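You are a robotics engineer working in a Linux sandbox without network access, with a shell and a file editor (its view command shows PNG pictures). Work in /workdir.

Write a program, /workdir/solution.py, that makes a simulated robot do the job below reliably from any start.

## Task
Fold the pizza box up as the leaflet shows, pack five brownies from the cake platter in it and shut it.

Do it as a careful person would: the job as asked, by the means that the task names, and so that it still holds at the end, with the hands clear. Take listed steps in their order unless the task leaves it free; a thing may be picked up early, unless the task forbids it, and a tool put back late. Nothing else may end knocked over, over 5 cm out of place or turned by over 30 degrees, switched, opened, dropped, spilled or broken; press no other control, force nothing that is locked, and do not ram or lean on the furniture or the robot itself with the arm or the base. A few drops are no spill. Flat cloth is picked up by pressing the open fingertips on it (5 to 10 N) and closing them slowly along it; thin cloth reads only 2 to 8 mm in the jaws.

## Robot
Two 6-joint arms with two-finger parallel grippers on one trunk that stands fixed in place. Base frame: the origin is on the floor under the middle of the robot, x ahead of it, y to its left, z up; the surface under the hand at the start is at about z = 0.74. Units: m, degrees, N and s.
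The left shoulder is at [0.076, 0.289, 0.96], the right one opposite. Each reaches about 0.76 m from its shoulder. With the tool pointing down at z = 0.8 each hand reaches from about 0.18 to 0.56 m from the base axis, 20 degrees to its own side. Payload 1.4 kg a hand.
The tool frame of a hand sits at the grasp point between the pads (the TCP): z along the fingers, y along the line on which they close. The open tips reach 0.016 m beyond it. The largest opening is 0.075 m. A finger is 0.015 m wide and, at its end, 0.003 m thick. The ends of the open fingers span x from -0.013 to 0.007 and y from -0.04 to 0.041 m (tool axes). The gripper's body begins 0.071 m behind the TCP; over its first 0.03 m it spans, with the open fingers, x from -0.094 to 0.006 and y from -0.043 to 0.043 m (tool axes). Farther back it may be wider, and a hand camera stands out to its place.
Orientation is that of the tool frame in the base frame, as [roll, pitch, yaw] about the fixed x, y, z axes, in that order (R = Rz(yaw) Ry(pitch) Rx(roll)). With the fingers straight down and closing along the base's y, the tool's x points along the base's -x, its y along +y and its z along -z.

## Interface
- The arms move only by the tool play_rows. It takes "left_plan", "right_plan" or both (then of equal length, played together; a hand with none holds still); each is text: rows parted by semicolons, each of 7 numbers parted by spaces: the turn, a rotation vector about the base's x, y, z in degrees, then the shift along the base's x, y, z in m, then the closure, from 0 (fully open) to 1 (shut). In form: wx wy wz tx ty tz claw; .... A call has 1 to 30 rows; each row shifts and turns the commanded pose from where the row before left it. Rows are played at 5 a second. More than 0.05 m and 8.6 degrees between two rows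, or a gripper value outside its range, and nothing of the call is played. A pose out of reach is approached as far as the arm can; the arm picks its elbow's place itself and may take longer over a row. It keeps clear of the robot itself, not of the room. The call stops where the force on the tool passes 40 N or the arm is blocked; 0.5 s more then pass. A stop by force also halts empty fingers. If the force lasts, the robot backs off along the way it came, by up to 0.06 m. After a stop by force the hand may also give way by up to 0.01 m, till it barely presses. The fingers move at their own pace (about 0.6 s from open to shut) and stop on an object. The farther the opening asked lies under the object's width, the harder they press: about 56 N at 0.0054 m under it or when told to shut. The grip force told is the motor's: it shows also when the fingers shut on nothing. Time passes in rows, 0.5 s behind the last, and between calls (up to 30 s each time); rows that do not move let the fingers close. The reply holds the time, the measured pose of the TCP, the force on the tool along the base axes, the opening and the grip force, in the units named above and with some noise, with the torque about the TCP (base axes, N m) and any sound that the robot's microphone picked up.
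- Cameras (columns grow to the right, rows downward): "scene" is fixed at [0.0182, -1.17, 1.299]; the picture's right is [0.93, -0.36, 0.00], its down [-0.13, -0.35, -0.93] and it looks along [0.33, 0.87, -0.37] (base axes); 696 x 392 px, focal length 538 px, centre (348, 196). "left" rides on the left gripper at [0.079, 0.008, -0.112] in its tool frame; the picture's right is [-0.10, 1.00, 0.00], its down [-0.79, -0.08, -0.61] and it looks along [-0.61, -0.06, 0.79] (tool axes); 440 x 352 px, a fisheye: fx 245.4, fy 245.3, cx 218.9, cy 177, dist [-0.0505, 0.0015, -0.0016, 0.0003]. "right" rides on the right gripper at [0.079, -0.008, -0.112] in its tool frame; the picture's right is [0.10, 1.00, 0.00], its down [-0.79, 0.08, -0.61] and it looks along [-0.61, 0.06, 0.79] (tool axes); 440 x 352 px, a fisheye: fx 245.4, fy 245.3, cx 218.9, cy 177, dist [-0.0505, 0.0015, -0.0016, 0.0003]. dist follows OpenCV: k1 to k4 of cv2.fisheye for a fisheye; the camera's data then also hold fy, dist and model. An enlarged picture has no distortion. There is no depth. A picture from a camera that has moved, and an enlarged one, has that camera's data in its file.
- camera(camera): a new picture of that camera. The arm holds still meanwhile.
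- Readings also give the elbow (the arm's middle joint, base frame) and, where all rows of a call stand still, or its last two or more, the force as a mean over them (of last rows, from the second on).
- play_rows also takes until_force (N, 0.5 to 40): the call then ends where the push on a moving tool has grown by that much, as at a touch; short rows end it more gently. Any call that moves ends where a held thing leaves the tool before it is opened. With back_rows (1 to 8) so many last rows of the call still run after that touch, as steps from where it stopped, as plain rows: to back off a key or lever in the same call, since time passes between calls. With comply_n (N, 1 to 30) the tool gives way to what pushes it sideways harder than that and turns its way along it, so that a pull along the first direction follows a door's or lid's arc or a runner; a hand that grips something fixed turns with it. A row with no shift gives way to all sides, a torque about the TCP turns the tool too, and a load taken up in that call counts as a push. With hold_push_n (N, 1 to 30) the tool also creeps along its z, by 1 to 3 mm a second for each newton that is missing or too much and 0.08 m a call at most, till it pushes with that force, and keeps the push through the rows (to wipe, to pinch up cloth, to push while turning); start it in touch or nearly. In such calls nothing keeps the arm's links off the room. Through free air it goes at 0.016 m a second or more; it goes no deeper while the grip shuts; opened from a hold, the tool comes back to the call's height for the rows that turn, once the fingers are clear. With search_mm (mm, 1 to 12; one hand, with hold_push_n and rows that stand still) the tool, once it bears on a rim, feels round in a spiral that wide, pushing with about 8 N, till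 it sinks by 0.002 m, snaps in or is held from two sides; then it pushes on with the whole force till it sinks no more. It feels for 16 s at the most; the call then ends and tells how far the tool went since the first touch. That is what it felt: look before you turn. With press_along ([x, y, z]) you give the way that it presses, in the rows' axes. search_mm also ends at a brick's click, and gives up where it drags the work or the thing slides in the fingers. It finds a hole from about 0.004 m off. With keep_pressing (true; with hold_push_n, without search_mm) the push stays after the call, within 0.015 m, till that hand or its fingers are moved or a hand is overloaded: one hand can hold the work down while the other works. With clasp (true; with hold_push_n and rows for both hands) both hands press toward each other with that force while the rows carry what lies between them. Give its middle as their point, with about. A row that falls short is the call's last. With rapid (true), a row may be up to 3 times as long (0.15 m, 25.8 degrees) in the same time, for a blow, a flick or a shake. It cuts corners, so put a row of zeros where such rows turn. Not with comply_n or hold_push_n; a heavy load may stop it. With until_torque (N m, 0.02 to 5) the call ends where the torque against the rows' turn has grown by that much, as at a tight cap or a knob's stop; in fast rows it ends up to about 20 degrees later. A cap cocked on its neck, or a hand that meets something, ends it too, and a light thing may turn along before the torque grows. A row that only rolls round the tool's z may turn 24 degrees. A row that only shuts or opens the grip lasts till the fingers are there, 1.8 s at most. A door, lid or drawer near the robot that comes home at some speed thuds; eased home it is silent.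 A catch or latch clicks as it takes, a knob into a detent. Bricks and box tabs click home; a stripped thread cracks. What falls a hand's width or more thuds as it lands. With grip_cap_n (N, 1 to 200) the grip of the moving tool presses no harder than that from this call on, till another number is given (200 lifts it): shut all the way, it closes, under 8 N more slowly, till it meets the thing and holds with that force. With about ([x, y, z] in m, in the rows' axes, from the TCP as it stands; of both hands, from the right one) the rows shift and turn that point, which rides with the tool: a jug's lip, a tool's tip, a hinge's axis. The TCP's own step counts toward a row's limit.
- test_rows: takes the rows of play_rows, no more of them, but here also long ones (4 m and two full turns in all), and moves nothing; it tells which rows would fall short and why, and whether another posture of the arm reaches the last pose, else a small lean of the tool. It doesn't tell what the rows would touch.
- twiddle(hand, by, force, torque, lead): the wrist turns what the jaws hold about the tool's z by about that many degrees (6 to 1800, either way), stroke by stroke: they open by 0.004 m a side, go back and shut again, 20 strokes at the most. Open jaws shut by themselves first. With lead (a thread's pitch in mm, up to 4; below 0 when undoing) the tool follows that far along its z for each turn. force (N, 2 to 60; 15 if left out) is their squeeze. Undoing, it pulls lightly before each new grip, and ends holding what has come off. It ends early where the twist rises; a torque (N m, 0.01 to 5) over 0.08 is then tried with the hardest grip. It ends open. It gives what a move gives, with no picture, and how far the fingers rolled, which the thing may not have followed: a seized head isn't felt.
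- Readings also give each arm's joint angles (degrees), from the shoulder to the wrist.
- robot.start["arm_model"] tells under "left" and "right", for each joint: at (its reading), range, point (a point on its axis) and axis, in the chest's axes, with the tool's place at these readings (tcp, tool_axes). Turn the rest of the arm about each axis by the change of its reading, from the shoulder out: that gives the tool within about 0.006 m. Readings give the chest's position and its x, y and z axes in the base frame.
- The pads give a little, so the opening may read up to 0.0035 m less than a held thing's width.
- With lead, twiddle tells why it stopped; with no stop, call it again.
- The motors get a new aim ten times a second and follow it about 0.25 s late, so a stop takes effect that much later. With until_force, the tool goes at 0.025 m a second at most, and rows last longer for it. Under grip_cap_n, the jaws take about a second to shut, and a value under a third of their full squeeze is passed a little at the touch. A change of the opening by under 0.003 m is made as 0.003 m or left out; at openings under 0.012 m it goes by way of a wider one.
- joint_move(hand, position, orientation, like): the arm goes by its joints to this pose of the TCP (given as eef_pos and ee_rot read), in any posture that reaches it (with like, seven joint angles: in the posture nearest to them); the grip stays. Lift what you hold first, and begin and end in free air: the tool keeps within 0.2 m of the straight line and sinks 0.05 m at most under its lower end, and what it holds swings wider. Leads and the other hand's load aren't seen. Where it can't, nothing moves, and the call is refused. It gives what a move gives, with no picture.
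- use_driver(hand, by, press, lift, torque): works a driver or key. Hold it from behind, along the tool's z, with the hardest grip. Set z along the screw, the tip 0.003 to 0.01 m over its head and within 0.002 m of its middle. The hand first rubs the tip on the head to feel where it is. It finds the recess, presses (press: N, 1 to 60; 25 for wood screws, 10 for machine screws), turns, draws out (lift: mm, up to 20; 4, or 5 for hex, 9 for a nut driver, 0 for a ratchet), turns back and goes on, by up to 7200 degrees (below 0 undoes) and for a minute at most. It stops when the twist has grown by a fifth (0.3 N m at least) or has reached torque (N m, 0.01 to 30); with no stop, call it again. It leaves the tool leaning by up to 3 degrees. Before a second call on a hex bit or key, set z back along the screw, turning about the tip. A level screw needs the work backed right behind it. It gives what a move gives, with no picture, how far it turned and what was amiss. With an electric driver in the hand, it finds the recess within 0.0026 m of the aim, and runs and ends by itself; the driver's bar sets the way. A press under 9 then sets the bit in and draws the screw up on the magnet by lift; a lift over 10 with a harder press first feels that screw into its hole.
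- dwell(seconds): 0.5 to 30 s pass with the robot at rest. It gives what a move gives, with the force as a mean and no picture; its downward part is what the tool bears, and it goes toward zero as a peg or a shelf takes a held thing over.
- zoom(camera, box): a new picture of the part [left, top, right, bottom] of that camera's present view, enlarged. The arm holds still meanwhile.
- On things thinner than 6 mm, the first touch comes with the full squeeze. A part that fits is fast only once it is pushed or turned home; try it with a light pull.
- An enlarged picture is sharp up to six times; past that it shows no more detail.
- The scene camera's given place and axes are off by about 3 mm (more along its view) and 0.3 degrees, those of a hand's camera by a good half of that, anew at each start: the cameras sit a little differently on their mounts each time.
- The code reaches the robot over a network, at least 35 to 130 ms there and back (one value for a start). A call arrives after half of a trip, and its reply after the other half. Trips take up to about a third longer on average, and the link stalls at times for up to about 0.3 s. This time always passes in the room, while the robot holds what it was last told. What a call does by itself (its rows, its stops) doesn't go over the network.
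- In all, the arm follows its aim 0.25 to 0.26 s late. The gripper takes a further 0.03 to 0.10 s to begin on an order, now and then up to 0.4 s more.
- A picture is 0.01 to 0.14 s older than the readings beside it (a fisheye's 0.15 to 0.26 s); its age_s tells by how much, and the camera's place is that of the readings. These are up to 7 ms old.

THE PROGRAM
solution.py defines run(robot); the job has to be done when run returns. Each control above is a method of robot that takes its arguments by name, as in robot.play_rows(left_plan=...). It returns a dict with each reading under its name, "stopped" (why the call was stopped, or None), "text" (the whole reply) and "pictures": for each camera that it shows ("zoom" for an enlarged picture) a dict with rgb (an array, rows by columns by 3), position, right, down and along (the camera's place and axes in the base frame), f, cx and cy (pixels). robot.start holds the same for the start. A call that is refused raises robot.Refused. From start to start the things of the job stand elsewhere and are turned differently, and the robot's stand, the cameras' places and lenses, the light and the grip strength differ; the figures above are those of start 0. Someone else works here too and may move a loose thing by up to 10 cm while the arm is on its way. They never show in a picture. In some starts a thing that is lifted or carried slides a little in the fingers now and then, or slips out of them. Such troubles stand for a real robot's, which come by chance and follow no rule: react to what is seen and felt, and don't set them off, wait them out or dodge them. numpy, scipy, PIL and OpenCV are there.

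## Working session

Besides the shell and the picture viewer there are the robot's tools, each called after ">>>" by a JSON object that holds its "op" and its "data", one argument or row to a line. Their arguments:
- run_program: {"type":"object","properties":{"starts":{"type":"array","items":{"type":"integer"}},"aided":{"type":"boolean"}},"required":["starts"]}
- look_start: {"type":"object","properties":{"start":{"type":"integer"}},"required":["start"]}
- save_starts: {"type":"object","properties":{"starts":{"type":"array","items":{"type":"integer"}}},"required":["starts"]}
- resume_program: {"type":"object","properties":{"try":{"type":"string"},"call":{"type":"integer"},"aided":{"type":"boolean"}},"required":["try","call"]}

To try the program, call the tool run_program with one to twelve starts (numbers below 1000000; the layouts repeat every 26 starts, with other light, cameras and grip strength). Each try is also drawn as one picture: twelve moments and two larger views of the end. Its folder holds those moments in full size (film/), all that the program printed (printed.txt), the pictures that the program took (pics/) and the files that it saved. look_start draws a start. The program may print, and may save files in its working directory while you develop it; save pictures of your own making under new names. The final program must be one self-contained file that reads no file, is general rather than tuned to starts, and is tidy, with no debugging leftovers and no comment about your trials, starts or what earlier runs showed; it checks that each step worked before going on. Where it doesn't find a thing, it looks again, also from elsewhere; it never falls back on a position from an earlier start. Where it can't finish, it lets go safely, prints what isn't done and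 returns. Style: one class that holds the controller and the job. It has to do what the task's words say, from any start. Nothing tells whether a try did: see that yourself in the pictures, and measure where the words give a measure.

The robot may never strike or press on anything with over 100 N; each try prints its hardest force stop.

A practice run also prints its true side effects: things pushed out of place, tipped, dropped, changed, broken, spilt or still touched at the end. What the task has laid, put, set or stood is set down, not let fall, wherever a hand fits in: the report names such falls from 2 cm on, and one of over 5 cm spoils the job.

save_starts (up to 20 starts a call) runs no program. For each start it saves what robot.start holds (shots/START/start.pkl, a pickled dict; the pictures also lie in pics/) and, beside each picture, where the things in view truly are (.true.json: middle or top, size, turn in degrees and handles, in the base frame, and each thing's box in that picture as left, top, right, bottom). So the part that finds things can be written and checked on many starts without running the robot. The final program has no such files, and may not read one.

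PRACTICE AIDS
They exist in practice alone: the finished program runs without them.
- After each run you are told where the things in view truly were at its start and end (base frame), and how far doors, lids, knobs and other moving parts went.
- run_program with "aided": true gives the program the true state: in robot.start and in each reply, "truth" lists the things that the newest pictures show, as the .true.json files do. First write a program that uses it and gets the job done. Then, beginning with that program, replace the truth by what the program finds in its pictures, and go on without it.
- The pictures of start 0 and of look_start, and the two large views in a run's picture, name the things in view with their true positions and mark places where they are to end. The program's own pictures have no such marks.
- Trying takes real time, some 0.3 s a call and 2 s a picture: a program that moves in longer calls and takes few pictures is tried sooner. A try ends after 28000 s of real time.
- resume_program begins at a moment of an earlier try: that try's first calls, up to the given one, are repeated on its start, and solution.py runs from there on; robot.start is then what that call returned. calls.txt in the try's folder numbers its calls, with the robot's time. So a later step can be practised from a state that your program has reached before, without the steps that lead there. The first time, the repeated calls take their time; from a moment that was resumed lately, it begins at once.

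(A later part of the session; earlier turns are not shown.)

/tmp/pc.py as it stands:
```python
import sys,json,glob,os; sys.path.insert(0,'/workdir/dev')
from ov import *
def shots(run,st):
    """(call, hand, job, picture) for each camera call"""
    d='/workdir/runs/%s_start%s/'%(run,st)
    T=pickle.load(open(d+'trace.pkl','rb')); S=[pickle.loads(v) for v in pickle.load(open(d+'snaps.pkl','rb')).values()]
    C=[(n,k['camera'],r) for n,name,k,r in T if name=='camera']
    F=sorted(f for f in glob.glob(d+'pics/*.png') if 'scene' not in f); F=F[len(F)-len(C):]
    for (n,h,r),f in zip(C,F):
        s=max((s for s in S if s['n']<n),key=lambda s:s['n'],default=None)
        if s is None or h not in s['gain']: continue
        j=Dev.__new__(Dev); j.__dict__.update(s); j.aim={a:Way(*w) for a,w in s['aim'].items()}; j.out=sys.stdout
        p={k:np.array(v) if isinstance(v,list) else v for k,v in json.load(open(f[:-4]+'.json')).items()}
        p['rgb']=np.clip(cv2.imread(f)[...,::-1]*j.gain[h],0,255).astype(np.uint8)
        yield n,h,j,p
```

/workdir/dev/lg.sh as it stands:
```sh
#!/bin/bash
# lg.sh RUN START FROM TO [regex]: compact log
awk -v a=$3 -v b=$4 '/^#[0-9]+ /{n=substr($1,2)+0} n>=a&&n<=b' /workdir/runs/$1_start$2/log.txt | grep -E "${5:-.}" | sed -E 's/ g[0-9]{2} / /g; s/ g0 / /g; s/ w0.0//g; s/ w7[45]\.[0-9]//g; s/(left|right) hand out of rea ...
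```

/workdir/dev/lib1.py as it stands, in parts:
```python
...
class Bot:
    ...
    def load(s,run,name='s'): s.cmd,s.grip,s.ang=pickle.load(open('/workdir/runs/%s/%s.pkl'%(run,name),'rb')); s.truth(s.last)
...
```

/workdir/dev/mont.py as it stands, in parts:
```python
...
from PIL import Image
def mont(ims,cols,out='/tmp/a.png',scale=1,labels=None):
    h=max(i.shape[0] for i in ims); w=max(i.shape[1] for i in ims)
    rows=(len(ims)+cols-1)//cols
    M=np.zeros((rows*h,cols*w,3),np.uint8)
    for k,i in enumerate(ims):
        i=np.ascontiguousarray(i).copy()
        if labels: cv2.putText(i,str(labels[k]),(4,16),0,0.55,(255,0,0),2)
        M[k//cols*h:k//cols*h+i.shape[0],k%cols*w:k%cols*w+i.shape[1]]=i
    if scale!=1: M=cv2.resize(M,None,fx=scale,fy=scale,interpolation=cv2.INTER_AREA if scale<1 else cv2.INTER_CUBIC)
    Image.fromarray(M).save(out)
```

```bash
cd /workdir; W=175 dev/lg.sh 097 61 199 280 | cut -c1-150 | head -90
```

```text
#199 fold_fron |l -50,85,88 w26.9 F-0,0,-0 
MARK stage5 #199 nBE=94 nS=91 IW=92 fBE=97 WT=88 nFE=90 FW=90 fFE=90 fS=80
#200 take_box |l -23,102,91 w44.9 F-1,-1,0 
#201 take_box SEE l ok 0.89 157 est 384,12,1.1 FW~88(90)±1 WT~89(88)±2 IW~90(92)±2 fS~91(80)±1 fFE~90(90)±2 fBE~99(97)±2 nS~88(91)±1 nFE~90(90)±2 nBE~
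#202 take_box |l -17,98,61 w44.9 F-1,1,0 
#203 take_box |l -16,97,62 w44.9 F0,-1,-1 
#204 take_box |l -16,98,63 w44.9 F1,-1,-1 
#205 take_box |l -15,97,14 w44.9 F-0,-0,1 
#206 take_box IW=93 |l -17,97,12 w8.7 F-2,1,1 
#207 raise_bac B384,12,0.0 fS=91 nBE=90 |r -18,-335,250 F2,-0,-0 
#208 present B360,182,0.0 tilt31 |l -18,97,20 w8.7 F-1,-1,-1 
#209 present B360,182,0.0 tilt32 |l -18,96,22 w8.7 F0,0,-1 
#210 hold_stil B358,182,-1.0 tilt32 |l -20,101,12 w8.7 F0,-1,1 
#211 raise_bac L=-2 |r -18,-348,-60 F0,-1,-0 
#212 raise_bac B359,164,0.0 tilt1 L=14 |l -19,100,11 w8.7 F-1,2,1 |r -18,-291,142 F-0,-3,1 
#213 hold_stil B359,165,0.0 tilt1 |l -17,102,11 w8.7 F2,-1,13 
#214 raise_bac B359,166,1.0 L=93 |r -22,-61,180 F-1,-2,1 
#215 raise_bac L=37 |r -20,-373,93 F0,1,-1 
#216 stand_bac |r -23,-398,313 F-1,-0,-0 
#217 raise_bac SEE r ok 0.87 111 est 349,153,-0.2 FW~90(90)±2 WT~90(87)±3 IW~89(94)±3 BW~41(0)±2 L~-1(37)±2 fS~92(91)±2 fFE~90(90)±3 fBE~99(97)±3 nS~8
#218 present B364,305,-21.0 tilt14 IW=94 WT=86 BW=6 |l -18,96,19 w8.7 F-0,-0,-1 
#219 present B362,308,-22.0 tilt14 |l -20,98,20 w8.7 F0,1,-1 
#220 present B365,308,-22.0 tilt14 |l -16,98,25 w8.7 F0,0,-2 
#221 hold_stil B365,305,-22.0 tilt15 |l -16,98,12 w8.7 F0,0,0 
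#222 peer |r 156,-309,210 F-2,-1,-3 OOR 4 0.012
#223 peer B364,305,-22.0 tilt15 |r 153,-303,211 F0,0,1 OOR 4 0.008
#224 peer |r 146,-294,204 F0,-0,0 
MISS r 18
#225 peer SEE r ok 0.87 253 est 360,303,-21.7 FW~91(90)±2 WT~88(86)±3 IW~90(94)±3 BW~39(6)±2 L~-1(37)±2 fS~90(91)±1 fFE~89(90)±3 fBE~99(97)±3 nS~89(90
#226 twist L=36 |r 120,-263,131 w65.1 F-0,-1,-0 
#227 twist |r 122,-260,129 w65.1 F-2,-1,-1 
#228 twist B364,308,-22.0 tilt15 fW=-1 L=29 |r 123,-266,124 w2.3 F0,-2,0 
#230 twist B364,307,-21.0 tilt15 fW=161 FL=-20 L=22 |r 63,-287,95 w2.3 F2,1,-0 
#231 twist B363,307,-22.0 tilt15 fW=94 FL=-8 L=29 |r 81,-266,157 w25.1 F0,2,2 ight hand out of reach, approached as far as the arm can: row 16 (row 16
#232 stand_bac |r 71,-435,174 F0,2,2 
#233 present B361,257,-10.0 tilt13 |l -18,97,22 w8.7 F2,1,-1 
#234 hold_stil B362,253,-10.0 tilt14 |l -18,95,10 w8.7 F0,0,1 
#235 peer B361,253,-10.0 tilt13 |r -152,-281,232 F0,-1,-2 
#236 peer SEE r ok 0.83 240 est 371,255,-10.1 FW~91(90)±2 WT~88(86)±3 IW~90(95)±4 BW~27(6)±2 L~1(29)±2 FL~-0(-8)±0 fS~89(91)±1 fFE~89(90)±3 fBE~99(97)
#237 twist |r -124,-274,114 w65.1 F-0,1,0 
#238 twist |r -121,-274,108 w65.1 F1,-1,-0 
#239 twist B362,253,-10.0 tilt14 nW=13 L=30 |r -122,-277,102 w7.1 F-1,-0,-1 
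#240 twist nW=-1 |r -149,-331,158 w73.1 F1,1,-1 
#241 peer B362,252,-10.0 tilt14 |r -151,-317,195 w73.1 F0,-1,-0 
#242 peer SEE r ok 0.85 252 est 373,255,-10.4 FW~91(90)±2 WT~87(86)±3 IW~91(95)±4 BW~31(6)±2 L~2(30)±2 FL~-0(-8)±0 fS~88(91)±1 fFE~89(90)±3 fBE~99(97)
#243 twist B362,252,-10.0 tilt13 L=33 |r -121,-268,125 w65.1 F-1,-1,-0 
#244 twist |r -121,-267,121 w65.1 F-1,-0,1 
#246 recover B362,251,-9.0 tilt13 nW=9 L=34 |l -34,87,8 w8.7 F3,1,2 
#247 twist B361,252,-10.0 tilt13 nW=26 L=29 |r -122,-274,112 w2.3 F-0,-2,0 
#247 twist |r -122,-274,112 w2.3 F-0,-2,0 
#249 twist B362,252,-10.0 tilt13 nW=158 FL=-25 L=25 |r -65,-280,100 w2.3 F-2,-1,0 
#250 twist B363,252,-11.0 tilt13 FL=-12 nW=93 L=28 |r -88,-301,200 w24.6 F-1,-1,-2 
#251 stand_bac IW=96 |r 54,-536,173 F0,0,1 
#252 present B357,148,8.0 tilt6 |l -17,102,22 w8.7 F0,1,-1 
#253 present B356,146,8.0 tilt6 |l -18,99,24 w8.7 F0,-0,-1 
#254 hold_stil B360,144,7.0 tilt5 |l -15,98,14 w8.7 F-1,0,0 
#255 peer |r -33,-365,213 F-0,-0,1 
#256 peer SEE r ok 0.70 124 est 351,135,8.0 FW~92(90)±2 WT~86(85)±4 IW~91(96)±4 BW~24(7)±2 L~3(28)±2 FL~-0(-12)±0 fS~88(91)±1 fFE~88(90)±3 fBE~99(97)±
#257 twist |r 3,-335,117 w65.1 F-1,-0,0 
#258 twist B362,144,8.0 tilt5 FL=-5 WT=85 |r 3,-334,114 w2.1 F0,-0,-0 
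#260 twist B365,135,6.0 tilt6 FL=134 L=20 |r 2,-307,96 w2.1 F-2,1,-0 
#261 twist B363,140,7.0 tilt5 FL=76 L=26 |r -31,-302,194 w25.1 F-1,-1,-1 
#262 stand_bac |r -48,-468,206 F0,2,1 
#263 present B305,127,0.0 tilt6 |l -17,100,23 w8.7 F1,1,-2 
#264 hold_stil B304,128,-1.0 |l -16,104,12 w8.7 F1,-1,12 
#265 leave_box B302,123,-1.0 WT=82 IW=97 |l -18,96,74 w39.8 F0,-0,-1 
#266 park BW=1 |r 2,-571,228 F0,-0,-0 
#267 press_wal |l 3,99,94 F-0,1,1 
#268 press_wal SEE l ok 0.97 157 est 299,121,-0.6 FW~90(90)±1 WT~86(82)±4 IW~91(97)±4 BW~25(1)±7 L~0(26)±5 FL~75(76)±7 fS~90(91)±1 fFE~88(90)±4 fBE~99
#269 press_wal |l -4,101,64 F0,-0,0 
#270 press_wal |l -1,101,65 F0,-1,0 
#271 press_wal WT=84 IW=96 FW=90 |l -6,100,52 F0,0,32 
#272 press_wal B304,126,-1.0 WT=88 FW=89 IW=91 |l -10,107,54 F0,0,2 ol passed its limit at 56 N (the readings are from after the stop); the commanded 
#273 press_wal FW=90 |l -11,107,51 F-0,0,37 
#274 press_wal FW=89 |l 2,99,88 F0,1,-0 
MARK stage6 #274 nBE=90 nW=93 nS=90 L=26 IW=91 fBE=97 fW=94 FL=76 WT=88 nFE=90 FW=89 fFE=90 fS=91
#275 overhead |l 70,-25,219 w72.7 F-0,1,-0 
#277 overhead |l 31,-26,229 w72.7 F-1,0,-0 
#279 park |l -4,327,229 w72.7 F1,1,-0 
#280 overhead |r 79,-221,224 F1,0,1 
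```

```bash
cd /workdir; for s in 64 80 68 63 81 84; do echo == $s; W=200 dev/lg.sh 097 $s 1 400 'stage5|raise_bac|stage6' | cut -c1-200; done
```

```text
== 64
MARK stage5 #199 WT=88 IW=92 FW=89 nBE=82 nFE=90 fFE=90 nS=89 fS=82 fBE=101
#205 raise_bac B381,21,1.0 fS=89 nBE=79 |r 16,-336,248 F-0,-1,0 
#210 raise_bac B379,185,3.0 tilt33 L=-2 |r -14,-350,-63 F-1,-0,1 
#211 raise_bac |r -23,-345,-66 F1,-1,0 
#212 raise_bac |r -23,-345,-63 F0,2,-1 
#213 raise_bac B379,165,3.0 tilt3 FW=90 FL=1 L=16 |l -19,95,14 w8.8 F-0,0,2 |r -22,-292,135 F0,-2,0 
#215 raise_bac B379,165,3.0 tilt1 L=102 |r -24,-62,173 F-0,-2,0 
#216 raise_bac B379,165,3.0 L=42 |r -29,-371,88 F0,1,-0 
#218 raise_bac SEE r ok 0.80 114 est 363,166,1.1 FW~91(90)±2 WT~89(84)±3 IW~90(96)±3 BW~39(0)±1 L~-1(42)±2 fS~89(89)±2 fFE~89(90)±3 fBE~103(101)±3 nS~89(89)±2 nFE~89(90)±3 nBE~87(80)±5
MARK stage6 #265 WT=89 IW=90 FW=89 nBE=80 BW=2 nFE=90 nW=93 L=29 fFE=90 nS=89 FL=75 fS=89 fW=86 fBE=101
== 80
MARK stage5 #199 nS=91 nBE=94 nFE=90 FW=90 WT=88 fBE=97 IW=91 fS=82 fFE=90
#207 raise_bac fS=91 nBE=93 |r 13,-322,247 F-1,1,-1 
#212 raise_bac L=-2 |r -22,-348,-57 F1,-1,-0 
#213 raise_bac B343,162,1.0 tilt3 L=13 |l -21,96,13 w8.8 F-1,1,1 |r -22,-290,143 F0,-2,-0 
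#215 raise_bac B343,164,1.0 tilt1 L=16 |r -23,-59,183 F-1,-2,1 
#216 raise_bac B343,164,1.0 L=1 |r -22,-372,96 F-1,-1,-0 
#218 raise_bac SEE r ok 0.85 123 est 355,163,0.4 FW~90(90)±2 WT~89(84)±3 IW~90(96)±3 BW~32(0)±2 fS~91(91)±2 fFE~89(90)±3 fBE~101(97)±3 nS~90(90)±2 nFE~90(90)±3 nBE~107(93)±5
== 68
MARK stage5 #251 WT=88 IW=91 nBE=93 FW=89 fFE=90 nS=90 nFE=90 fS=79 fBE=97
#263 raise_bac B383,-7,-3.0 fS=90 nBE=90 |r -0,-318,250 F1,1,0 
#268 raise_bac L=-2 |r -22,-348,-60 F-0,-1,1 
#269 raise_bac B362,153,0.0 tilt4 L=13 |l -21,96,12 w8.8 F-1,1,2 |r -21,-291,142 F0,-1,-0 
#271 raise_bac B362,153,0.0 tilt1 L=18 |r -22,-60,182 F-0,-2,1 
#272 raise_bac B361,153,0.0 L=3 |r -22,-371,95 F-0,1,-0 
#274 raise_bac SEE r ok 0.84 109 est 348,152,-0.6 FW~89(90)±2 WT~88(87)±3 IW~89(94)±3 BW~34(0)±2 L~-1(3)±2 fS~88(90)±2 fFE~90(90)±3 fBE~102(97)±3 nS~91(90)±2 nFE~90(90)±3 nBE~102(90)±6
MARK stage6 #319 WT=87 IW=92 nBE=90 FW=89 fFE=90 nS=90 nW=93 nFE=90 fS=90 FL=79 L=2 fBE=97 fW=93
== 63
MARK stage5 #228 nFE=90 nBE=94 nS=91 FW=89 WT=88 IW=92 fFE=90 fS=91 fBE=98
#234 raise_bac B374,7,0.0 nBE=91 |r 4,-322,247 F2,-1,0 
#239 raise_bac L=-2 |r -21,-348,-60 F1,-2,0 
#240 raise_bac B362,164,2.0 tilt4 L=13 |l -21,94,12 w8.7 F0,1,1 |r -23,-291,141 F0,-1,0 
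#242 raise_bac B361,165,2.0 tilt2 L=18 |r -23,-60,180 F-1,-3,0 
#243 raise_bac B361,165,2.0 L=3 |r -25,-371,91 F-1,1,-1 
#245 raise_bac SEE r ok 0.86 116 est 353,156,0.3 FW~90(90)±2 WT~89(85)±3 IW~90(95)±3 BW~34(0)±1 L~-1(3)±2 fS~90(91)±2 fFE~89(90)±3 fBE~99(98)±3 nS~90(90)±2 nFE~90(90)±3 nBE~100(91)±6
MARK stage6 #290 nFE=90 nBE=91 nS=90 nW=92 L=3 FW=90 WT=84 IW=96 FL=79 fW=93 fFE=90 fS=91 fBE=98
== 81
MARK stage5 #195 nBE=94 nFE=90 nS=91 WT=87 FW=90 IW=92 fFE=90 fS=81 fBE=98
#201 raise_bac B386,2,0.0 fS=91 nBE=91 |r -11,-322,249 F1,0,0 
#205 raise_bac B364,179,1.0 tilt32 L=-2 |r -21,-347,-63 F0,-2,-0 
#206 raise_bac B364,159,1.0 tilt3 L=13 |l -19,97,13 w8.9 F-0,2,2 |r -20,-291,141 F-0,-1,-0 
#208 raise_bac B363,160,1.0 tilt1 L=19 |r -21,-60,181 F-0,-2,0 
#209 raise_bac B363,160,1.0 L=4 |r -21,-372,92 F-1,1,-2 
#211 raise_bac SEE r ok 0.89 139 est 356,160,0.5 FW~89(90)±2 WT~89(85)±3 IW~90(95)±3 BW~34(0)±1 L~-1(4)±2 fS~90(91)±2 fFE~89(90)±3 fBE~100(98)±3 nS~87(90)±2 nFE~90(90)±3 nBE~102(91)±6
MARK stage6 #253 nBE=91 nFE=90 nS=90 nW=93 L=4 WT=87 FW=90 IW=92 FL=78 fW=93 fFE=90 fS=91 fBE=98
== 84
MARK stage5 #198 WT=87 IW=92 FW=90 fFE=90 nFE=90 fS=90 nBE=94 nS=90 fBE=98
#206 raise_bac B349,-7,-1.0 nBE=91 |r 34,-322,252 F0,-1,-0 
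#211 raise_bac L=-2 |r -20,-347,-62 F0,-1,-0 
#212 raise_bac B352,154,0.0 tilt3 FL=1 L=13 |l -22,95,12 w8.7 F-1,2,0 |r -20,-293,141 F1,-2,1 
#214 raise_bac B351,155,0.0 tilt1 L=16 |r -22,-62,179 F-1,-2,0 
#215 raise_bac B351,156,0.0 L=1 |r -22,-374,92 F0,1,1 
#217 raise_bac SEE r ok 0.89 117 est 333,165,0.5 FW~89(90)±2 WT~89(85)±3 IW~90(96)±3 BW~31(0)±2 fS~91(90)±2 fFE~89(90)±3 fBE~101(98)±3 nS~90(90)±2 nFE~90(90)±3 nBE~111(91)±5
MARK stage6 #264 WT=89 IW=90 FW=89 fFE=90 nFE=90 BW=21 fS=90 nBE=91 nS=90 FL=78 nW=93 fBE=98 fW=93
```

```bash
cd /workdir; cat > /tmp/tt.py <<'E'
import sys,pickle,numpy as np
T=pickle.load(open('/workdir/runs/%s_start%s/trace.pkl'%tuple(sys.argv[1:3]),'rb'))
a,b=map(int,sys.argv[3:5]); keys=sys.argv[5].split(','); last=None
for n,name,k,r in T:
    if a<=n<=b and 'truth' in r:
        tr=r['truth']; tr=tr['things'] if isinstance(tr,dict) else tr
        s=' '.join('%s=%s'%(t['name'].replace('pizza box ',''),[v for kk,v in t.items() if kk in('turned_to','angle','turn','opened','deg')] or t) for t in tr if any(x in t['name'] for x in keys))
        if s!=last: print(n,name,s[:400])
        last=s
E
python3 /tmp/tt.py 097 61 200 202 "back ear" | head -3; grep -n "truth" dev/wrap.py | head
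```

```text
15:        s.ang, s.seen, s.box, s.br, s.t, s.tilt = {}, {}, None, [], 0, 0; s.trace = [(0, 'start', {}, {a: b for a, b in robot.start.items() if a not in ('pictures', 'truth')})]; s.take(robot.start)
17:        s.t = r.get('time_s', s.t); T = r.get('truth') or []
25:            r = getattr(s.r, name)(**k); s.n += 1; s.take(r); s.last = r; s.trace.append((s.n, name, k, {a: b for a, b in r.items() if a not in ('pictures', 'truth')})); return r
72:        s.pics.append(dict(n=s.robot.n, hand=hand, pic=picture, state=s.state.copy(), spread=s.spread.copy(), reading={k: v for k, v in s.reading.items() if k not in ('pictures', 'truth')}, aim=dict(s.aim), sighted=set(s.sighted), ang=dict(s.robot.ang), box=s.robot.box))
```

```bash
cd /workdir; sed -n 8,70p dev/wrap.py; grep -n "BE=\|BW=" runs/097_start61/log.txt | cut -c1-130 | sed -n 1,40p
```

```text
def short(n): return {'front wall':'FW','wall top':'WT','inner wall':'IW','back wall':'BW','lid':'L','flap':'FL'}.get(n) or n[0]+''.join(w[0] for w in n.split()[1:]).upper()
def own(n): return n[10:].replace('left', 'far').replace('right', 'near').replace('lid wing', 'wing').replace('lid flap', 'flap')
def pad(j):
    n = TILT + 1 - len(j.state); j.state = np.pad(j.state, (0, n)); j.spread = np.pad(j.spread, (0, n))
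class Spy:
    def __init__(s, robot):
        s.r, s.start, s.n, s.Refused = robot, robot.start, 0, robot.Refused
        s.ang, s.seen, s.box, s.br, s.t, s.tilt = {}, {}, None, [], 0, 0; s.trace = [(0, 'start', {}, {a: b for a, b in robot.start.items() if a not in ('pictures', 'truth')})]; s.take(robot.start)
    def take(s, r):
        s.t = r.get('time_s', s.t); T = r.get('truth') or []
        s.seen = {own(t['name']): t['now'] for t in T if 'now' in t}; s.ang.update(s.seen)
        for t in T:
            if t['name'] == 'pizza box': s.box = vec(*t['centre'][:2], (t['yaw'] + 360) % 360 - 180); s.tilt = t['tilt']
        b = [t for t in T if t['name'] == 'brownie']
        if b: s.br = b
    def __getattr__(s, name):
        def f(**k):
            r = getattr(s.r, name)(**k); s.n += 1; s.take(r); s.last = r; s.trace.append((s.n, name, k, {a: b for a, b in r.items() if a not in ('pictures', 'truth')})); return r
        return f
class Dev(PizzaBoxJob):
    SAVE = None
    def __init__(s, robot, resume=None):
        s.out = open('log.txt', 'w', buffering=1); s.snaps = {}; s.pics = []; s.told = {}
        super().__init__(Spy(robot))
        if resume:
            S = pickle.load(open(glob.glob('/workdir/runs/%s_start%d' % (resume, START))[0] + '/snaps.pkl', 'rb'))
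            t = min(S, key=lambda t: abs(t - robot.start['time_s'])); d = pickle.loads(S[t]); s.robot.n = d.pop('n'); s.robot.ang = {**d.pop('ang'), **s.robot.ang}
            d['aim'] = {h: Way(*w) for h, w in d['aim'].items()}; d['bracing'] = set(d['bracing']); s.__dict__.update(d); pad(s); s.gain.update({h: g.mean() / g for h, g in s.__dict__.pop('grey', {}).items()}); s.snaps[t] = S[t]; s.say('resumed at call', s.robot.n, 't', t, robot.start['time_s'])
    def say(s, *a): print(*a, file=s.out)
    def keep(s):
        d = {k: v for k, v in s.__dict__.items() if k not in ('robot', 'out', 'snaps', 'pics', 'told', 'hold', 'out_dir')}
        d['aim'] = {h: tuple(w) for h, w in s.aim.items()}
        d['reading'] = {k: v for k, v in s.reading.items() if k != 'pictures'}
        s.snaps[s.robot.t] = pickle.dumps({**d, 'n': s.robot.n, 'ang': dict(s.robot.ang)})
    def where(s):
        fr = [f for f in traceback.extract_stack() if f.name not in ('move', 'where', 'observe', 'head', 'settle', 'glide', 'look', 'plan', '<module>', 'run', 'main')]
        return '%s:%d' % (fr[-1].name[:9], fr[-1].lineno) if fr else ''
    def head(s):
        R = s.robot; ch = {n: v for n, v in R.seen.items() if abs(v - s.told.get(n, 0)) >= 1}; s.told.update(ch)
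        b = '' if R.box is None else ' B%.0f,%.0f,%.1f%s' % (R.box[0] * 1e3, R.box[1] * 1e3, R.box[2], ' tilt%s' % R.tilt if R.tilt else '')
        if b == s.told.get('b'): b = ''
        else: s.told['b'] = b
        return '#%d t%.0f %s%s %s' % (R.n, R.t, s.where(), b, ' '.join('%s=%.0f' % (short(n), v) for n, v in ch.items()))
    def move(s, plans, *a, **k):
        ok = super().move(plans, *a, **k); o = ''
        if START_DRY:
            for h, w in plans.items():
                m = s.margin(h, stack(w))
                if m.min() < 2: o += ' MARG%s%.0f@%d/%d' % (h[0], m.min(), m.argmin(), len(m))
            g = s.between(s.occupied('left', s.aim['left'], True), s.occupied('right', s.aim['right'], True))
            if g < 5: o += ' GAP%.0f' % g
        for h in plans:
            p, T = s.in_box(h, TIP + (s.FINGERTIP(h) if hasattr(s, 'FINGERTIP') else 0)); F = np.array(s.reading[h + '_contact_force']) @ s.box_frame()[1]
            o += ' |%s %.0f,%.0f,%.0f w%.1f g%.0f F%.0f,%.0f,%.0f' % (h[0], *p * 1e3, s.width(h) * 1e3, s.reading[h + '_gripper_force'], *F)
        x = [l for l in s.reading['text'].split('\n') if 'out of reach' in l or 'ound' in l[:8] or 'hear' in l or 'lick' in l]
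        s.say(s.head() + o, (s.reading['stopped'] or '')[-110:], *[l[-150:] for l in x]); s.keep()
        return ok
    def rebase(s, *a, **k):
        super().rebase(*a, **k)
        if len(s.aim) == 2: s.keep()
    def fit(s, *a):
        r = super().fit(*a); s.match = r[2], r[3], len(a[3]) == 4 and (a[3][0] > 20 or s.anew) if a[3][0] != 14 else False; s.anew = s.match[2]; return r
    def observe(s, hand, picture):
67:#57 t108 twist_sid:1151 B375,-1,-3.0 tilt2 fS=146 fFE=-18 fBE=-18 nS=2 |l 89,29,17 w2.8 g54 F-1,-0,5 
68:#58 t111 twist_sid:1152 B375,-2,-2.0 fS=91 fFE=-6 fBE=-6 |l 101,33,15 w2.1 g50 F-2,1,2 
98:#83 t160 slide:976 B375,16,-12.0 tilt1 BW=-1 FW=1 |r -109,1,40 w2.1 g60 F-0,-1,1 
99:#84 t164 twist_sid:1151 B378,14,-13.0 tilt4 nS=144 nBE=-14 BW=1 nFE=-14 |r -62,-28,34 w2.3 g61 F-1,0,4 
100:#85 t167 twist_sid:1152 B377,12,-13.0 tilt1 nS=90 nBE=-4 BW=-2 nFE=-4 |r -93,-28,42 w2.1 g60 F1,1,-1 
103:#87 t171 release:983 B376,11,0.0 nS=76 BW=0 |r -96,-33,123 w29.9 g0 F-1,0,-1 
105:MARK stage2 #88 t171 nBE=-4 nS=76 fBE=-6 nFE=-4 fFE=-6 fS=76
113:#96 t189 flatten_s:1220 fS=156 fBE=-64 fFE=-60 |r 72,-41,18 w0.0 g46 F4,-0,22 
114:#97 t192 flatten_s:1221 fS=92 fBE=-34 fFE=-32 |r 120,-41,83 w0.0 g46 F1,-0,-1 
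120:#103 t205 flatten_s:1220 nS=160 nBE=-77 nFE=-77 |r -72,-40,15 w0.0 g46 F-4,1,20 
121:#104 t207 flatten_s:1221 nS=94 nBE=-41 nFE=-41 |r -128,-41,83 w0.0 g46 F-0,-1,-0 
123:MARK stage3 #105 t207 nBE=-41 nS=94 fBE=-34 nFE=-41 fFE=-32 fS=92
128:#110 t221 fold_ear:1255 fBE=167 fS=81 |r 78,-56,30 w0.0 g46 F-2,-2,0 
129:#111 t223 fold_ear:1256 fBE=98 |r 42,-112,103 w0.0 g46 F-0,0,-1 
135:#117 t237 fold_ear:1255 B376,12,0.0 nBE=161 nS=86 |r -76,-57,30 w0.0 g46 F1,-0,0 
136:#118 t239 fold_ear:1256 nBE=94 |r -43,-112,99 w0.0 g46 F1,-0,-0 
157:MARK stage4 #138 t279 nBE=94 nS=92 fBE=98 nFE=78 fFE=75 fS=81
207:MARK roll #185 t394 nBE=94 nS=90 IW=127 fBE=98 WT=47 nFE=90 FW=91 fFE=90 fS=80
221:MARK stage5 #199 t425 nBE=94 nS=91 IW=92 fBE=97 WT=88 nFE=90 FW=90 fFE=90 fS=80
229:#207 t438 raise_bac:1560 B384,12,0.0 fS=91 nBE=90 |r -18,-335,250 w0.0 g0 F2,-0,-0 
240:#218 t464 present:1505 B364,305,-21.0 tilt14 IW=94 WT=86 BW=6 |l -18,96,19 w8.7 g36 F-0,-0,-1 
286:#266 t587 park:844 BW=1 |r 2,-571,228 w74.1 g0 F0,-0,-0 
295:MARK stage6 #274 t606 nBE=90 nW=93 nS=90 L=26 IW=91 fBE=97 fW=94 FL=76 WT=88 nFE=90 FW=89 fFE=90 fS=91
399:MARK stage7 #393 t792 nBE=90 nW=93 BW=2 nS=90 L=26 IW=91 fBE=97 fW=94 FL=76 WT=88 nFE=90 FW=89 fFE=90 fS=91
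433:#427 t866 lower_lid:1852 B353,160,-2.0 L=107 nW=99 fW=100 nBE=161 |r -0,2,169 w0.0 g46 F-0,-0,-1 |l -2,198,150 w0.0 g42 F-0,0,
434:#428 t869 park:844 fS=89 nBE=104 fBE=104 BW=11 |r -47,-603,227 w72.9 g0 F1,-0,-0 
470:#464 t945 lower_lid:1852 B357,172,-2.0 nW=111 fW=111 nBE=172 |r -1,3,169 w0.0 g46 F-2,-2,-1 |l -1,200,150 w0.0 g46 F-0,0,-1 
474:MARK stage8 #467 t950 nBE=172 nW=111 BW=11 nS=88 L=126 IW=100 fBE=104 fW=111 FL=77 WT=79 nFE=90 FW=90 fFE=90 fS=88
475:MARK stop #467 t950 nBE=172 nW=111 BW=11 nS=88 L=126 IW=100 fBE=104 fW=111 FL=77 WT=79 nFE=90 FW=90 fFE=90 fS=88
478:MARK end #469 t954 nBE=172 nW=111 BW=11 nS=88 L=126 IW=100 fBE=104 fW=111 FL=77 WT=79 nFE=90 FW=90 fFE=90 fS=88
```

```bash
cd /workdir; sed -n '/def ear_/,$p' src/e_two.py | head -130
```

```text
    def ear_phases(self, ear, pitch):
        """Waypoints to come down behind an ear, to push it right over, and to let it spring back."""
        start, sense, end = self.angle(ear), np.sign(PANELS[ear].hinge[:2]).prod(), EAR_PUSH[ear.split()[1]]

        def at(angle, off=0.0, push=0.0):
            yaw = np.interp(angle, (-25, 5, 30, 150), (0, -25, -25, 5) if 'near' in ear else (0, 0, 0, 25))
            lever = min(np.interp(angle, (70, 130), (0.054, 0.049)), np.interp(angle - start, (-4, 0, 25), (0.026, 0.042, 0.054)))
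            return self.behind(ear, angle, turn(Y, -pitch) @ attitude(sense * yaw), lever, off, push)

        down = at(start - np.clip(2 * self.doubt(ear), 4, 20), 0.009)
        return [[lifted(down, 0.08), lifted(down, 0.04), down],
                [at(angle, push=np.interp(angle - start, (0, 30, 190), (0.3, 0.9, 1.9))) for angle in np.linspace(start, end, end // 12)],
                [at(0.85 * end, 0.003), at(0.7 * end, 0.006), at(0.58 * end, 0.009), lifted(at(0.58 * end, 0.009), 0.08)]]

    def fold_ear(self, ear):
        """Push an ear in with one hand, while the other holds the box down."""
        hand = 'left' if 'front' in ear else 'right'
        if hand in self.bracing:
            self.let_go()
        choices = [Choice(0.15 * pitch, hand, partial(self.ear_phases, ear, pitch), True) for pitch in (0, 12, 24)]
        above, over, back = self.arrange(choices).phases()
        self.settle({hand: above[1:2]}, 0.004)
        self.move({hand: above[2:] + over}, step=0.025, still=SET)
        self.settle({hand: back}, 0.03)
        self.disturb(0.003, 1)
        self.expect(PANELS[ear].parent, self.angle(PANELS[ear].parent) + 2, 4.5)
        self.expect(ear, EAR_PUSH[ear.split()[1]] / 2, 22)
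        self.look(hand)

    def fold_ears(self):
        for ear in EARS * 3:
            if self.angle(ear) < 0.4 * EAR_PUSH[ear.split()[1]]:
                self.fold_ear(ear)
        if min(map(self.angle, EARS)) < 45:
            raise GiveUp('an ear does not stay folded in')

    def inspect(self, guesses):
        """Look at the whole box from above, and measure the hinges that have a guess (angle, spread) anew."""
        self.let_go()
        self.glide('left', self.way(vec(0, 0.13, 0.15), attitude(-80), OPEN))
        for hinge, guess in guesses.items():
            self.expect(hinge, *guess)
        picture = self.look('left')
        for hinge in guesses:
            if self.doubt(hinge) > 5:
                self.expect(hinge, self.angle(hinge), 4.5)
        return picture
```

```bash
cd /tmp; cat > /tmp/sh.py <<'E'
from pc import *
# usage: sh.py cols scale run/start/call ...
cols=int(sys.argv[1]); sc=float(sys.argv[2]); ims=[]
for a in sys.argv[3:]:
    run,st,n=a.split('/')[:3]; crop=[int(v) for v in a.split('/')[3].split(',')] if a.count('/')>2 else (0,0,440,352)
    for m,h,j,p in shots(run,st):
        if m==int(n):
            im=p['rgb'][crop[1]:crop[3],crop[0]:crop[2],::-1].copy(); im=cv2.resize(im,(int(440*sc),int(352*sc)),interpolation=cv2.INTER_CUBIC)
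            cv2.putText(im,'%s#%s%s'%(st,n,h[0]),(4,18),0,.6,(0,255,255),2); ims.append(im)
ims+=[ims[0]*0]*(-len(ims)%cols)
cv2.imwrite('/tmp/a.png',np.vstack([np.hstack(ims[i:i+cols]) for i in range(0,len(ims),cols)]))
E
python3 sh.py 3 1.05 097/61/201 097/61/217 097/61/225 097/64/218 097/80/218 097/68/274
```

```text
(no output)
```

View /tmp/a.png

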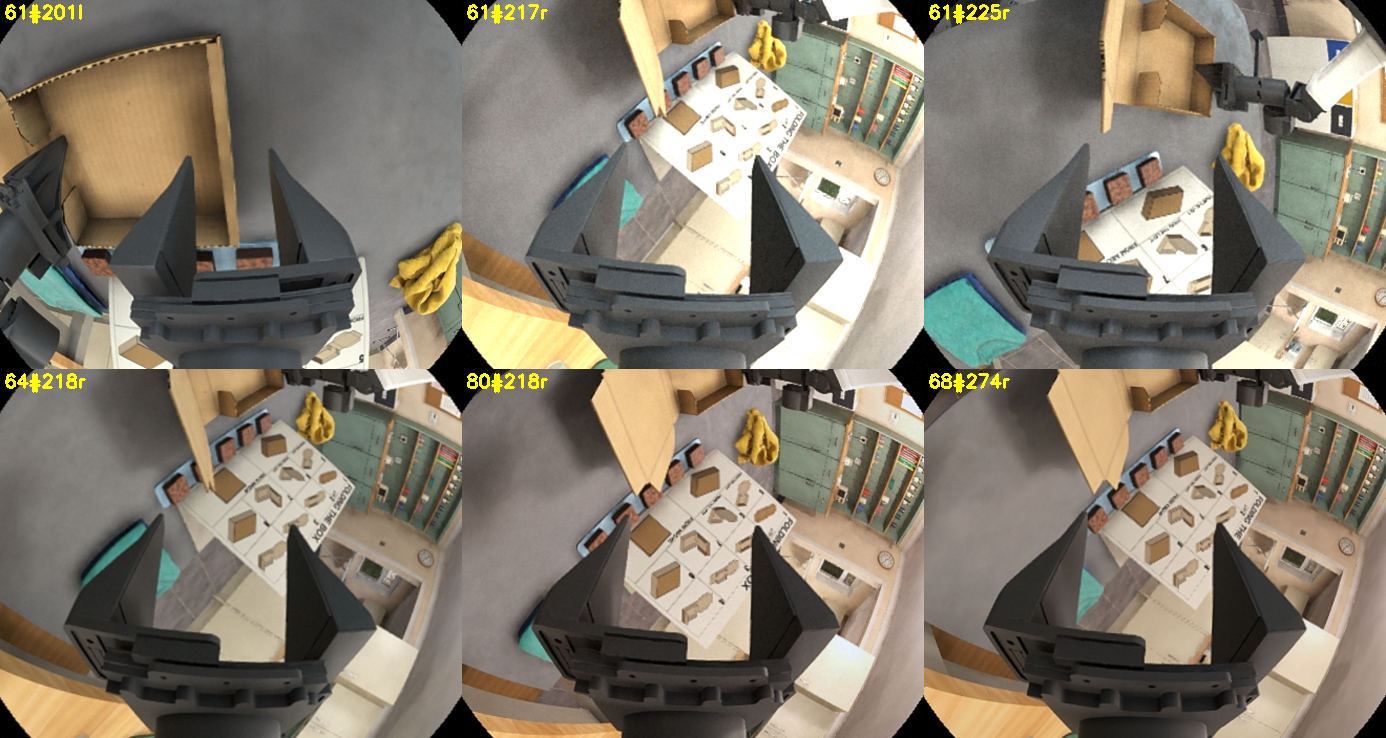

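```bash
cd /workdir; cat src/d_job.py; grep -n "EAR_PUSH =" src/*.py; sed -n '/def behind/,/def ear_phases/p' src/e_two.py
```

```text
    # ------------------------------------------------------------ laying the box ready for a step

    def survey(self):
        """Find the blank and the platter, and calibrate both arms on the blank from several sides."""
        first = self.search('right', self.snap('right'))
        self.reset(BOX, first, vec(0.03, 0.03, 0.1))
        for hand in HANDS:
            self.park(OTHER[hand])
            middle = SIDE[hand] * (self.state[BOX][1] - 0.09)
            for x, y, *pose in ((0.28, 0.05, 0.22, 0, -6), (0.33, 0.17, 0.16, -80, 0), (0.36, 0.05, 0.1, 35, 5)):
                self.overhead(hand, x, np.clip(middle + y, 0.03, 0.35), *pose)
                if hand not in self.sighted:
                    self.balance(hand, self.snap(hand))
                picture = self.look(hand)
                self.learn_fingertips(hand, picture)
                self.note_brownies(hand, picture)
        if len(self.row_behind()) < 3:
            self.seek_brownies()
        if not self.row_behind():
            raise GiveUp('no brownies are to be seen')
        self.platter_edge = np.median(self.row_behind()) - 0.036
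        self.table_edge = self.platter_edge - WORK_DEPTH

    def row_behind(self):
        """How far off the known brownies are that lie behind the blank."""
        return [x for x, *_ in self.loose if x > self.state[BOX][0] + 0.14]

    def rim(self):
        """Points on the edges of all panels, in the box frame."""
        turns, shifts = fold_blank(self.state[FOLDS])
        return apply(turns[RIM_PANEL], RIM_POINT) + shifts[RIM_PANEL]

    def obstacles(self):
        return self.rim()[self.rim()[:, 2] > 0.008][::2]

    def room(self, places):
        """How many mm the box would have to spare at these places, toward the platter and the table's edge."""
        rim, (x, _, yaw) = self.rim()[::2], places.T
        far = (np.outer(np.cos(yaw), rim[:, 0]) - np.outer(np.sin(yaw), rim[:, 1]) - 0.008 * (rim[:, 2] > 0.012)).max(1)
        return 1000 * np.minimum(self.platter_edge - far - x + 0.004, x + np.minimum(0.1 * np.sin(yaw), 0) - self.table_edge - 0.035)

    def over_table(self, way):
        """How many mm the fingers keep off the platter and, where they are down on the table, off its edge."""
        x, _, z = np.moveaxis(way.tcp + TIP[2] * way.tool[..., 2] - TABLE * Z, -1, 0)
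        half = (np.asarray(way.width) / 2 + 0.005) * np.abs(way.tool[..., 0, 1])
        return 1000 * np.minimum(self.platter_edge - x - half + 0.5 * np.maximum(z - 0.03, 0), x - half - self.table_edge - 0.012 + (z > 0.008))

    def reach(self, hand, ways, places):
        """The least margin of a hand's waypoints, were the box at each of the places."""
        there = self.carried(stack(ways), places[:, None])
        return np.minimum(self.margin(hand, there), self.over_table(there)).min(1)

    def bench(self):
        """The place of the box (x, y, yaw) where both arms reach all of it."""
        return vec(min(0.376, self.platter_edge - 0.134), 0, 0)

    def places(self, turning=True):
        """Where the box is and where else it might stand, with the effort of getting it there."""
        here = self.state[BOX]
        places = np.array([here, *product(self.bench()[0] + np.arange(-0.096, 0.15, 0.012), np.arange(-0.1, 0.21, 0.05),
                                          np.radians(range(-21, 22, 7)) if turning else here[2:])])
        places = places[(self.room(places) > -6) | np.all(places == here, 1)]
        effort = np.abs(places - here) @ [15, 10, 2] + np.any(places != here, 1) + np.interp(self.room(places), (-30, 0, 12), (17, 2.4, 0))
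        return places, effort + np.abs(places - self.bench()) @ [70, 45, 25]

    def plan(self, choices, places=None, effort=0):
        """The best of the choices, where the box is or else at one of the places: its score, itself and the place."""
        places, best = self.state[None, BOX].copy() if places is None else places, (-np.inf,)
        for choice in sorted(choices, key=lambda choice: choice.cost):
            if 12 - choice.cost - np.min(effort) > best[0]:
                phases = choice.phases()
                margin = self.reach(choice.hand, phases[0][:1] + [way for phase in phases for way in phase[::-5]], places)
                if choice.braced:
                    margin = np.minimum(margin, self.reach(OTHER[choice.hand], [self.brace_way(OTHER[choice.hand])], places))
                scores = np.minimum(np.minimum(margin, 12), 3 * margin) - choice.cost - effort
                best = max(best, (scores.max(), choice, places[scores.argmax()]), key=lambda entry: entry[0])
        return best

    def arrange(self, choices):
        """Pick one of the choices, move the box to where that is in reach, and bring the hands to their posts."""
        if not choices[0].braced:
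            self.let_go()
        for attempt in range(5):
            score, choice, place = self.plan(choices)
            if score < -4 - 3 * attempt or self.room(place[None])[0] < -10 - 15 * attempt:
                self.let_go()
                self.make_way(choices)
                continue
            self.glide(choice.hand, choice.phases()[0][0])
            self.look(choice.hand)
            if np.linalg.norm((self.state[BOX] - place) * [1, 1, 0.2]) > 0.025:
                self.let_go()
            elif not choice.braced or self.bracing or self.brace(OTHER[choice.hand]):
                return choice
        raise GiveUp('the box cannot be brought to where it can be worked on')

    def make_way(self, choices):
        """Move the box to where one of the choices is in reach: by a side that is up, or else with a finger on it."""
        handles = [side for side in SIDES if self.angle(side) > 40]
        target = self.plan(choices, *self.places(bool(handles)))[2]
        movers = ([choice for side in handles for choice in self.side_choices(self.grip_phases, side)] if handles else
                  [Choice(0.1 * pitch + 20 * np.hypot(*spot), hand, partial(self.drag_phases, vec(*spot, CARD), turn(X, -SIDE[hand] * pitch) @ attitude(pitch=pitch)))
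                   for hand, spot, pitch in product(HANDS, product((0, -0.05, 0.05), (0, -0.06, 0.06)), (0, 12, 24))])
        mover = self.plan([choice._replace(cost=choice.cost + self.strain(choice.hand, choice.phases()[1][-1], target[None])[0])
                           for choice in movers])[1]
        self.glide(mover.hand, mover.phases()[0][0])
        self.look(mover.hand)
        if not handles:
            self.drag(mover, target)
        elif self.grip_side(mover):
            self.take_along(mover.hand, choices)
            self.release(mover.hand)
        self.look(mover.hand)

    def strain(self, hand, way, places):
        """A cost for the places that a hand can barely follow the box to."""
        return 2 * np.maximum(6 - self.reach(hand, [way], places), 0)

    def take_along(self, hand, choices):
        """Slide the box that a hand grips to the best place for one of the choices, and tell which that is."""
        places, effort = self.places()
        _, choice, place = self.plan(choices, places, effort + self.strain(hand, self.aim[hand], places))
        if np.any(place != self.state[BOX]):
            self.slide(hand, place)
        return choice

    def slide(self, hand, place):
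        """Slide the box that a hand grips to a place. The hand goes a little farther, since the box holds it back."""
        shift = (place - self.state[BOX]) * [1, 1, 0]
        path = np.linspace(self.state[BOX], place + 0.004 * shift / (np.linalg.norm(shift) + 0.002), 4)[1:]
        self.move({hand: [self.carried(self.aim[hand], stop) for stop in path]}, step=0.02, still=1)
        self.state[BOX] = place
        self.disturb(0.004, 2)

    def release(self, hand):
        """Open the jaws a little and lift them off the standing panel that they grip."""
        way = self.aim[hand]._replace(width=0.03, wrench=np.zeros(6))
        self.settle({hand: [way, way._replace(tcp=way.tcp - 0.04 * way.tool[:, 2]), lifted(way, 0.085)]}, 0.03)
        self.disturb(0.002, 1)

    def drag_phases(self, spot, tool):
        """Waypoints to come over a spot of the box's floor, and to press on it with the shut fingers."""
        at = partial(self.way, tool=tool, width=0)
        return [[at(spot + up * Z) for up in (0.1, 0.02)],
                [at(spot + up * Z) for up in (0.012, 0.006, 0)] + [at(spot, force=-press * Z) for press in (3, 6, 10)]]

    def drag(self, choice, place):
        """Slide the flat blank to a place with a finger on it."""
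        hand, (above, down) = choice.hand, choice.phases()
        self.settle({hand: above}, 0.01)
        self.move({hand: down})
        start, shift = self.true_pose(hand, loaded=True)[0], np.r_[(place - self.state[BOX])[:2], 0]
        pull = 5.5 * shift / (np.linalg.norm(shift) + 0.002) - 10 * Z
        pulling = down[-1]._replace(wrench=np.r_[pull, cross(down[-1].tool @ TIP, pull)])
        self.move({hand: [pulling, pulling._replace(tcp=pulling.tcp + 1.08 * shift)]}, step=0.014, still=2)
        end = pulling._replace(tcp=self.true_pose(hand, loaded=True)[0], wrench=0.5 * down[-1].wrench)
        self.settle({hand: [end, lifted(end, 0.006), lifted(end, 0.11)._replace(width=OPEN)]}, 0.03)
        self.state[BOX][:2] += (end.tcp - start)[:2]
        self.disturb(0.008, 4)

    def brace_way(self, hand):
        return self.way(vec(-0.015, 0.078 * SIDE[hand], CARD), attitude(roll=-18 * SIDE[hand]), 0, force=-20 * Z)

    def brace(self, hand):
        """Hold the box's floor down with a hand's shut fingers. Tells whether they got there."""
        way = self.brace_way(hand)
        if self.settle({hand: self.over_the_box(hand, lifted(way, 0.02))}, 0.008, step=0.06, by_joints=True):
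            self.move({hand: [lifted(way, height) for height in (0.012, 0.006, 0)]
                       + [way._replace(wrench=share * way.wrench) for share in (0.15, 0.35, 0.65, 1)]})
            self.bracing.add(hand)
            self.disturb(0.002, 0.5)
            if self.reading[hand + '_contact_force'][2] < 10:
                self.let_go()
            self.observe(OTHER[hand], self.snap(OTHER[hand]))
        return hand in self.bracing

    def let_go(self):
        """Lift the hand that holds the box down, if one does."""
        for hand in self.bracing:
            way = self.aim[hand]._replace(tcp=self.true_pose(hand, loaded=True)[0])
            self.settle({hand: [self.aim[hand]._replace(wrench=0.4 * way.wrench), lifted(way, 0.006), lifted(way, 0.1)]}, 0.03)
            self.disturb(0.002, 0.5)
        self.bracing.clear()
src/a_head.py:222:EAR_PUSH = {'back': 164, 'front': 128}                     # how far the ears are pushed; they spring back about half way
    def behind(self, hinge, angle, tool, lever, off, push, along=0):
        """The waypoint at which the shut fingers touch the back of a panel, so far from its crease."""
        panel, (rotation, shift) = PANELS[hinge], self.posed(hinge, {hinge: angle})
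        tip, back = rotation @ (panel.hinge + lever * panel.outward + along * Y) + shift, -rotation[:, 2]
        tip[2] = max(tip[2] + np.interp(angle, (-10, 30), (0.008, 0)), 0.02)
        normals, distances = finger_faces(0)
        edge = (RIM_POINT[RIM_PANEL == NAMES.index(hinge)] @ rotation.T + shift - tip) @ tool + TIP
        rates = normals @ (back @ tool)
        crossings = (edge @ normals.T - distances) / np.where(np.abs(rates) < 1e-6, 1e-6, rates)
        enter, leave = np.where(rates > -1e-6, crossings, -1).max(1), np.where(rates > -1e-6, 1, crossings).min(1)
        clear = max([np.abs(back @ tool) @ vec(0.008, 0.003, 0), *leave[leave > enter]])
        return self.way(tip + (clear + CARD / 2 + off) * back, tool, 0, force=-push * back)

    def flatten_phases(self, side, pitch, yaw):
        """Waypoints to come down behind a standing side, to push it nearly flat onto the floor, and to let it rise."""
        start, (end, press), panel = self.angle(side), SIDE_PUSH, PANELS[side]
        tool, slant = turn(X, 10) @ attitude(yaw), 8 * (side == 'far side')

        def at(angle, off=0.0, load=0):
            swing = turn(cross(panel.outward, Z), angle)
            spot = np.interp(angle, (125, 150), (0.037, 0.044)) * panel.outward - (CARD / 2 + off) * Z
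            return self.way(panel.hinge + vec(0, -0.04, CARD / 2) + swing @ spot,
                            turn(Y, np.interp(angle, (90, 140), (-pitch, slant))) @ tool, 0, TIP + 0.008 * panel.outward,
                            load * (np.interp(angle, (start, 125, 143), (0.5, 4, 9)) * swing[:, 2] - np.interp(angle, (135, end), (0, press)) * Z))

        down = self.behind(side, start - 5, turn(Y, -pitch) @ tool, 0.046, 0.007, 0, -0.04)
        return [[lifted(down, 0.06), lifted(down, 0.03), down], [at(angle, load=1) for angle in np.linspace(start, end, 9)],
                [at(135, 0.002), at(110, 0.01), at(90, 0.018)]]

    def flatten_side(self, side):
        """A side that was turned over in the jaws still leans outward: push it farther, so that it rests upright."""
        choices = [Choice(0.15 * pitch + 0.03 * abs(yaw), 'right', partial(self.flatten_phases, side, pitch, yaw), True)
                   for pitch, yaw in product((0, 12, 24), (0, -25, 25))]
        above, over, back = self.arrange(choices).phases()
        self.settle({'right': above[1:2]}, 0.004)
        self.move({'right': above[2:] + over}, step=0.02, still=SET)
        self.settle({'right': back + [lifted(back[-1], 0.05)]}, 0.03)
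        self.disturb(0.003, 1)
        self.expect(side, 92, 4)
        for ear in EARS:
            if PANELS[ear].parent == side:
                self.expect(ear, -32, 12)
        self.look('right')

    def flatten_sides(self):
        for side in SIDES:
            self.flatten_side(side)

    def ear_phases(self, ear, pitch):
```

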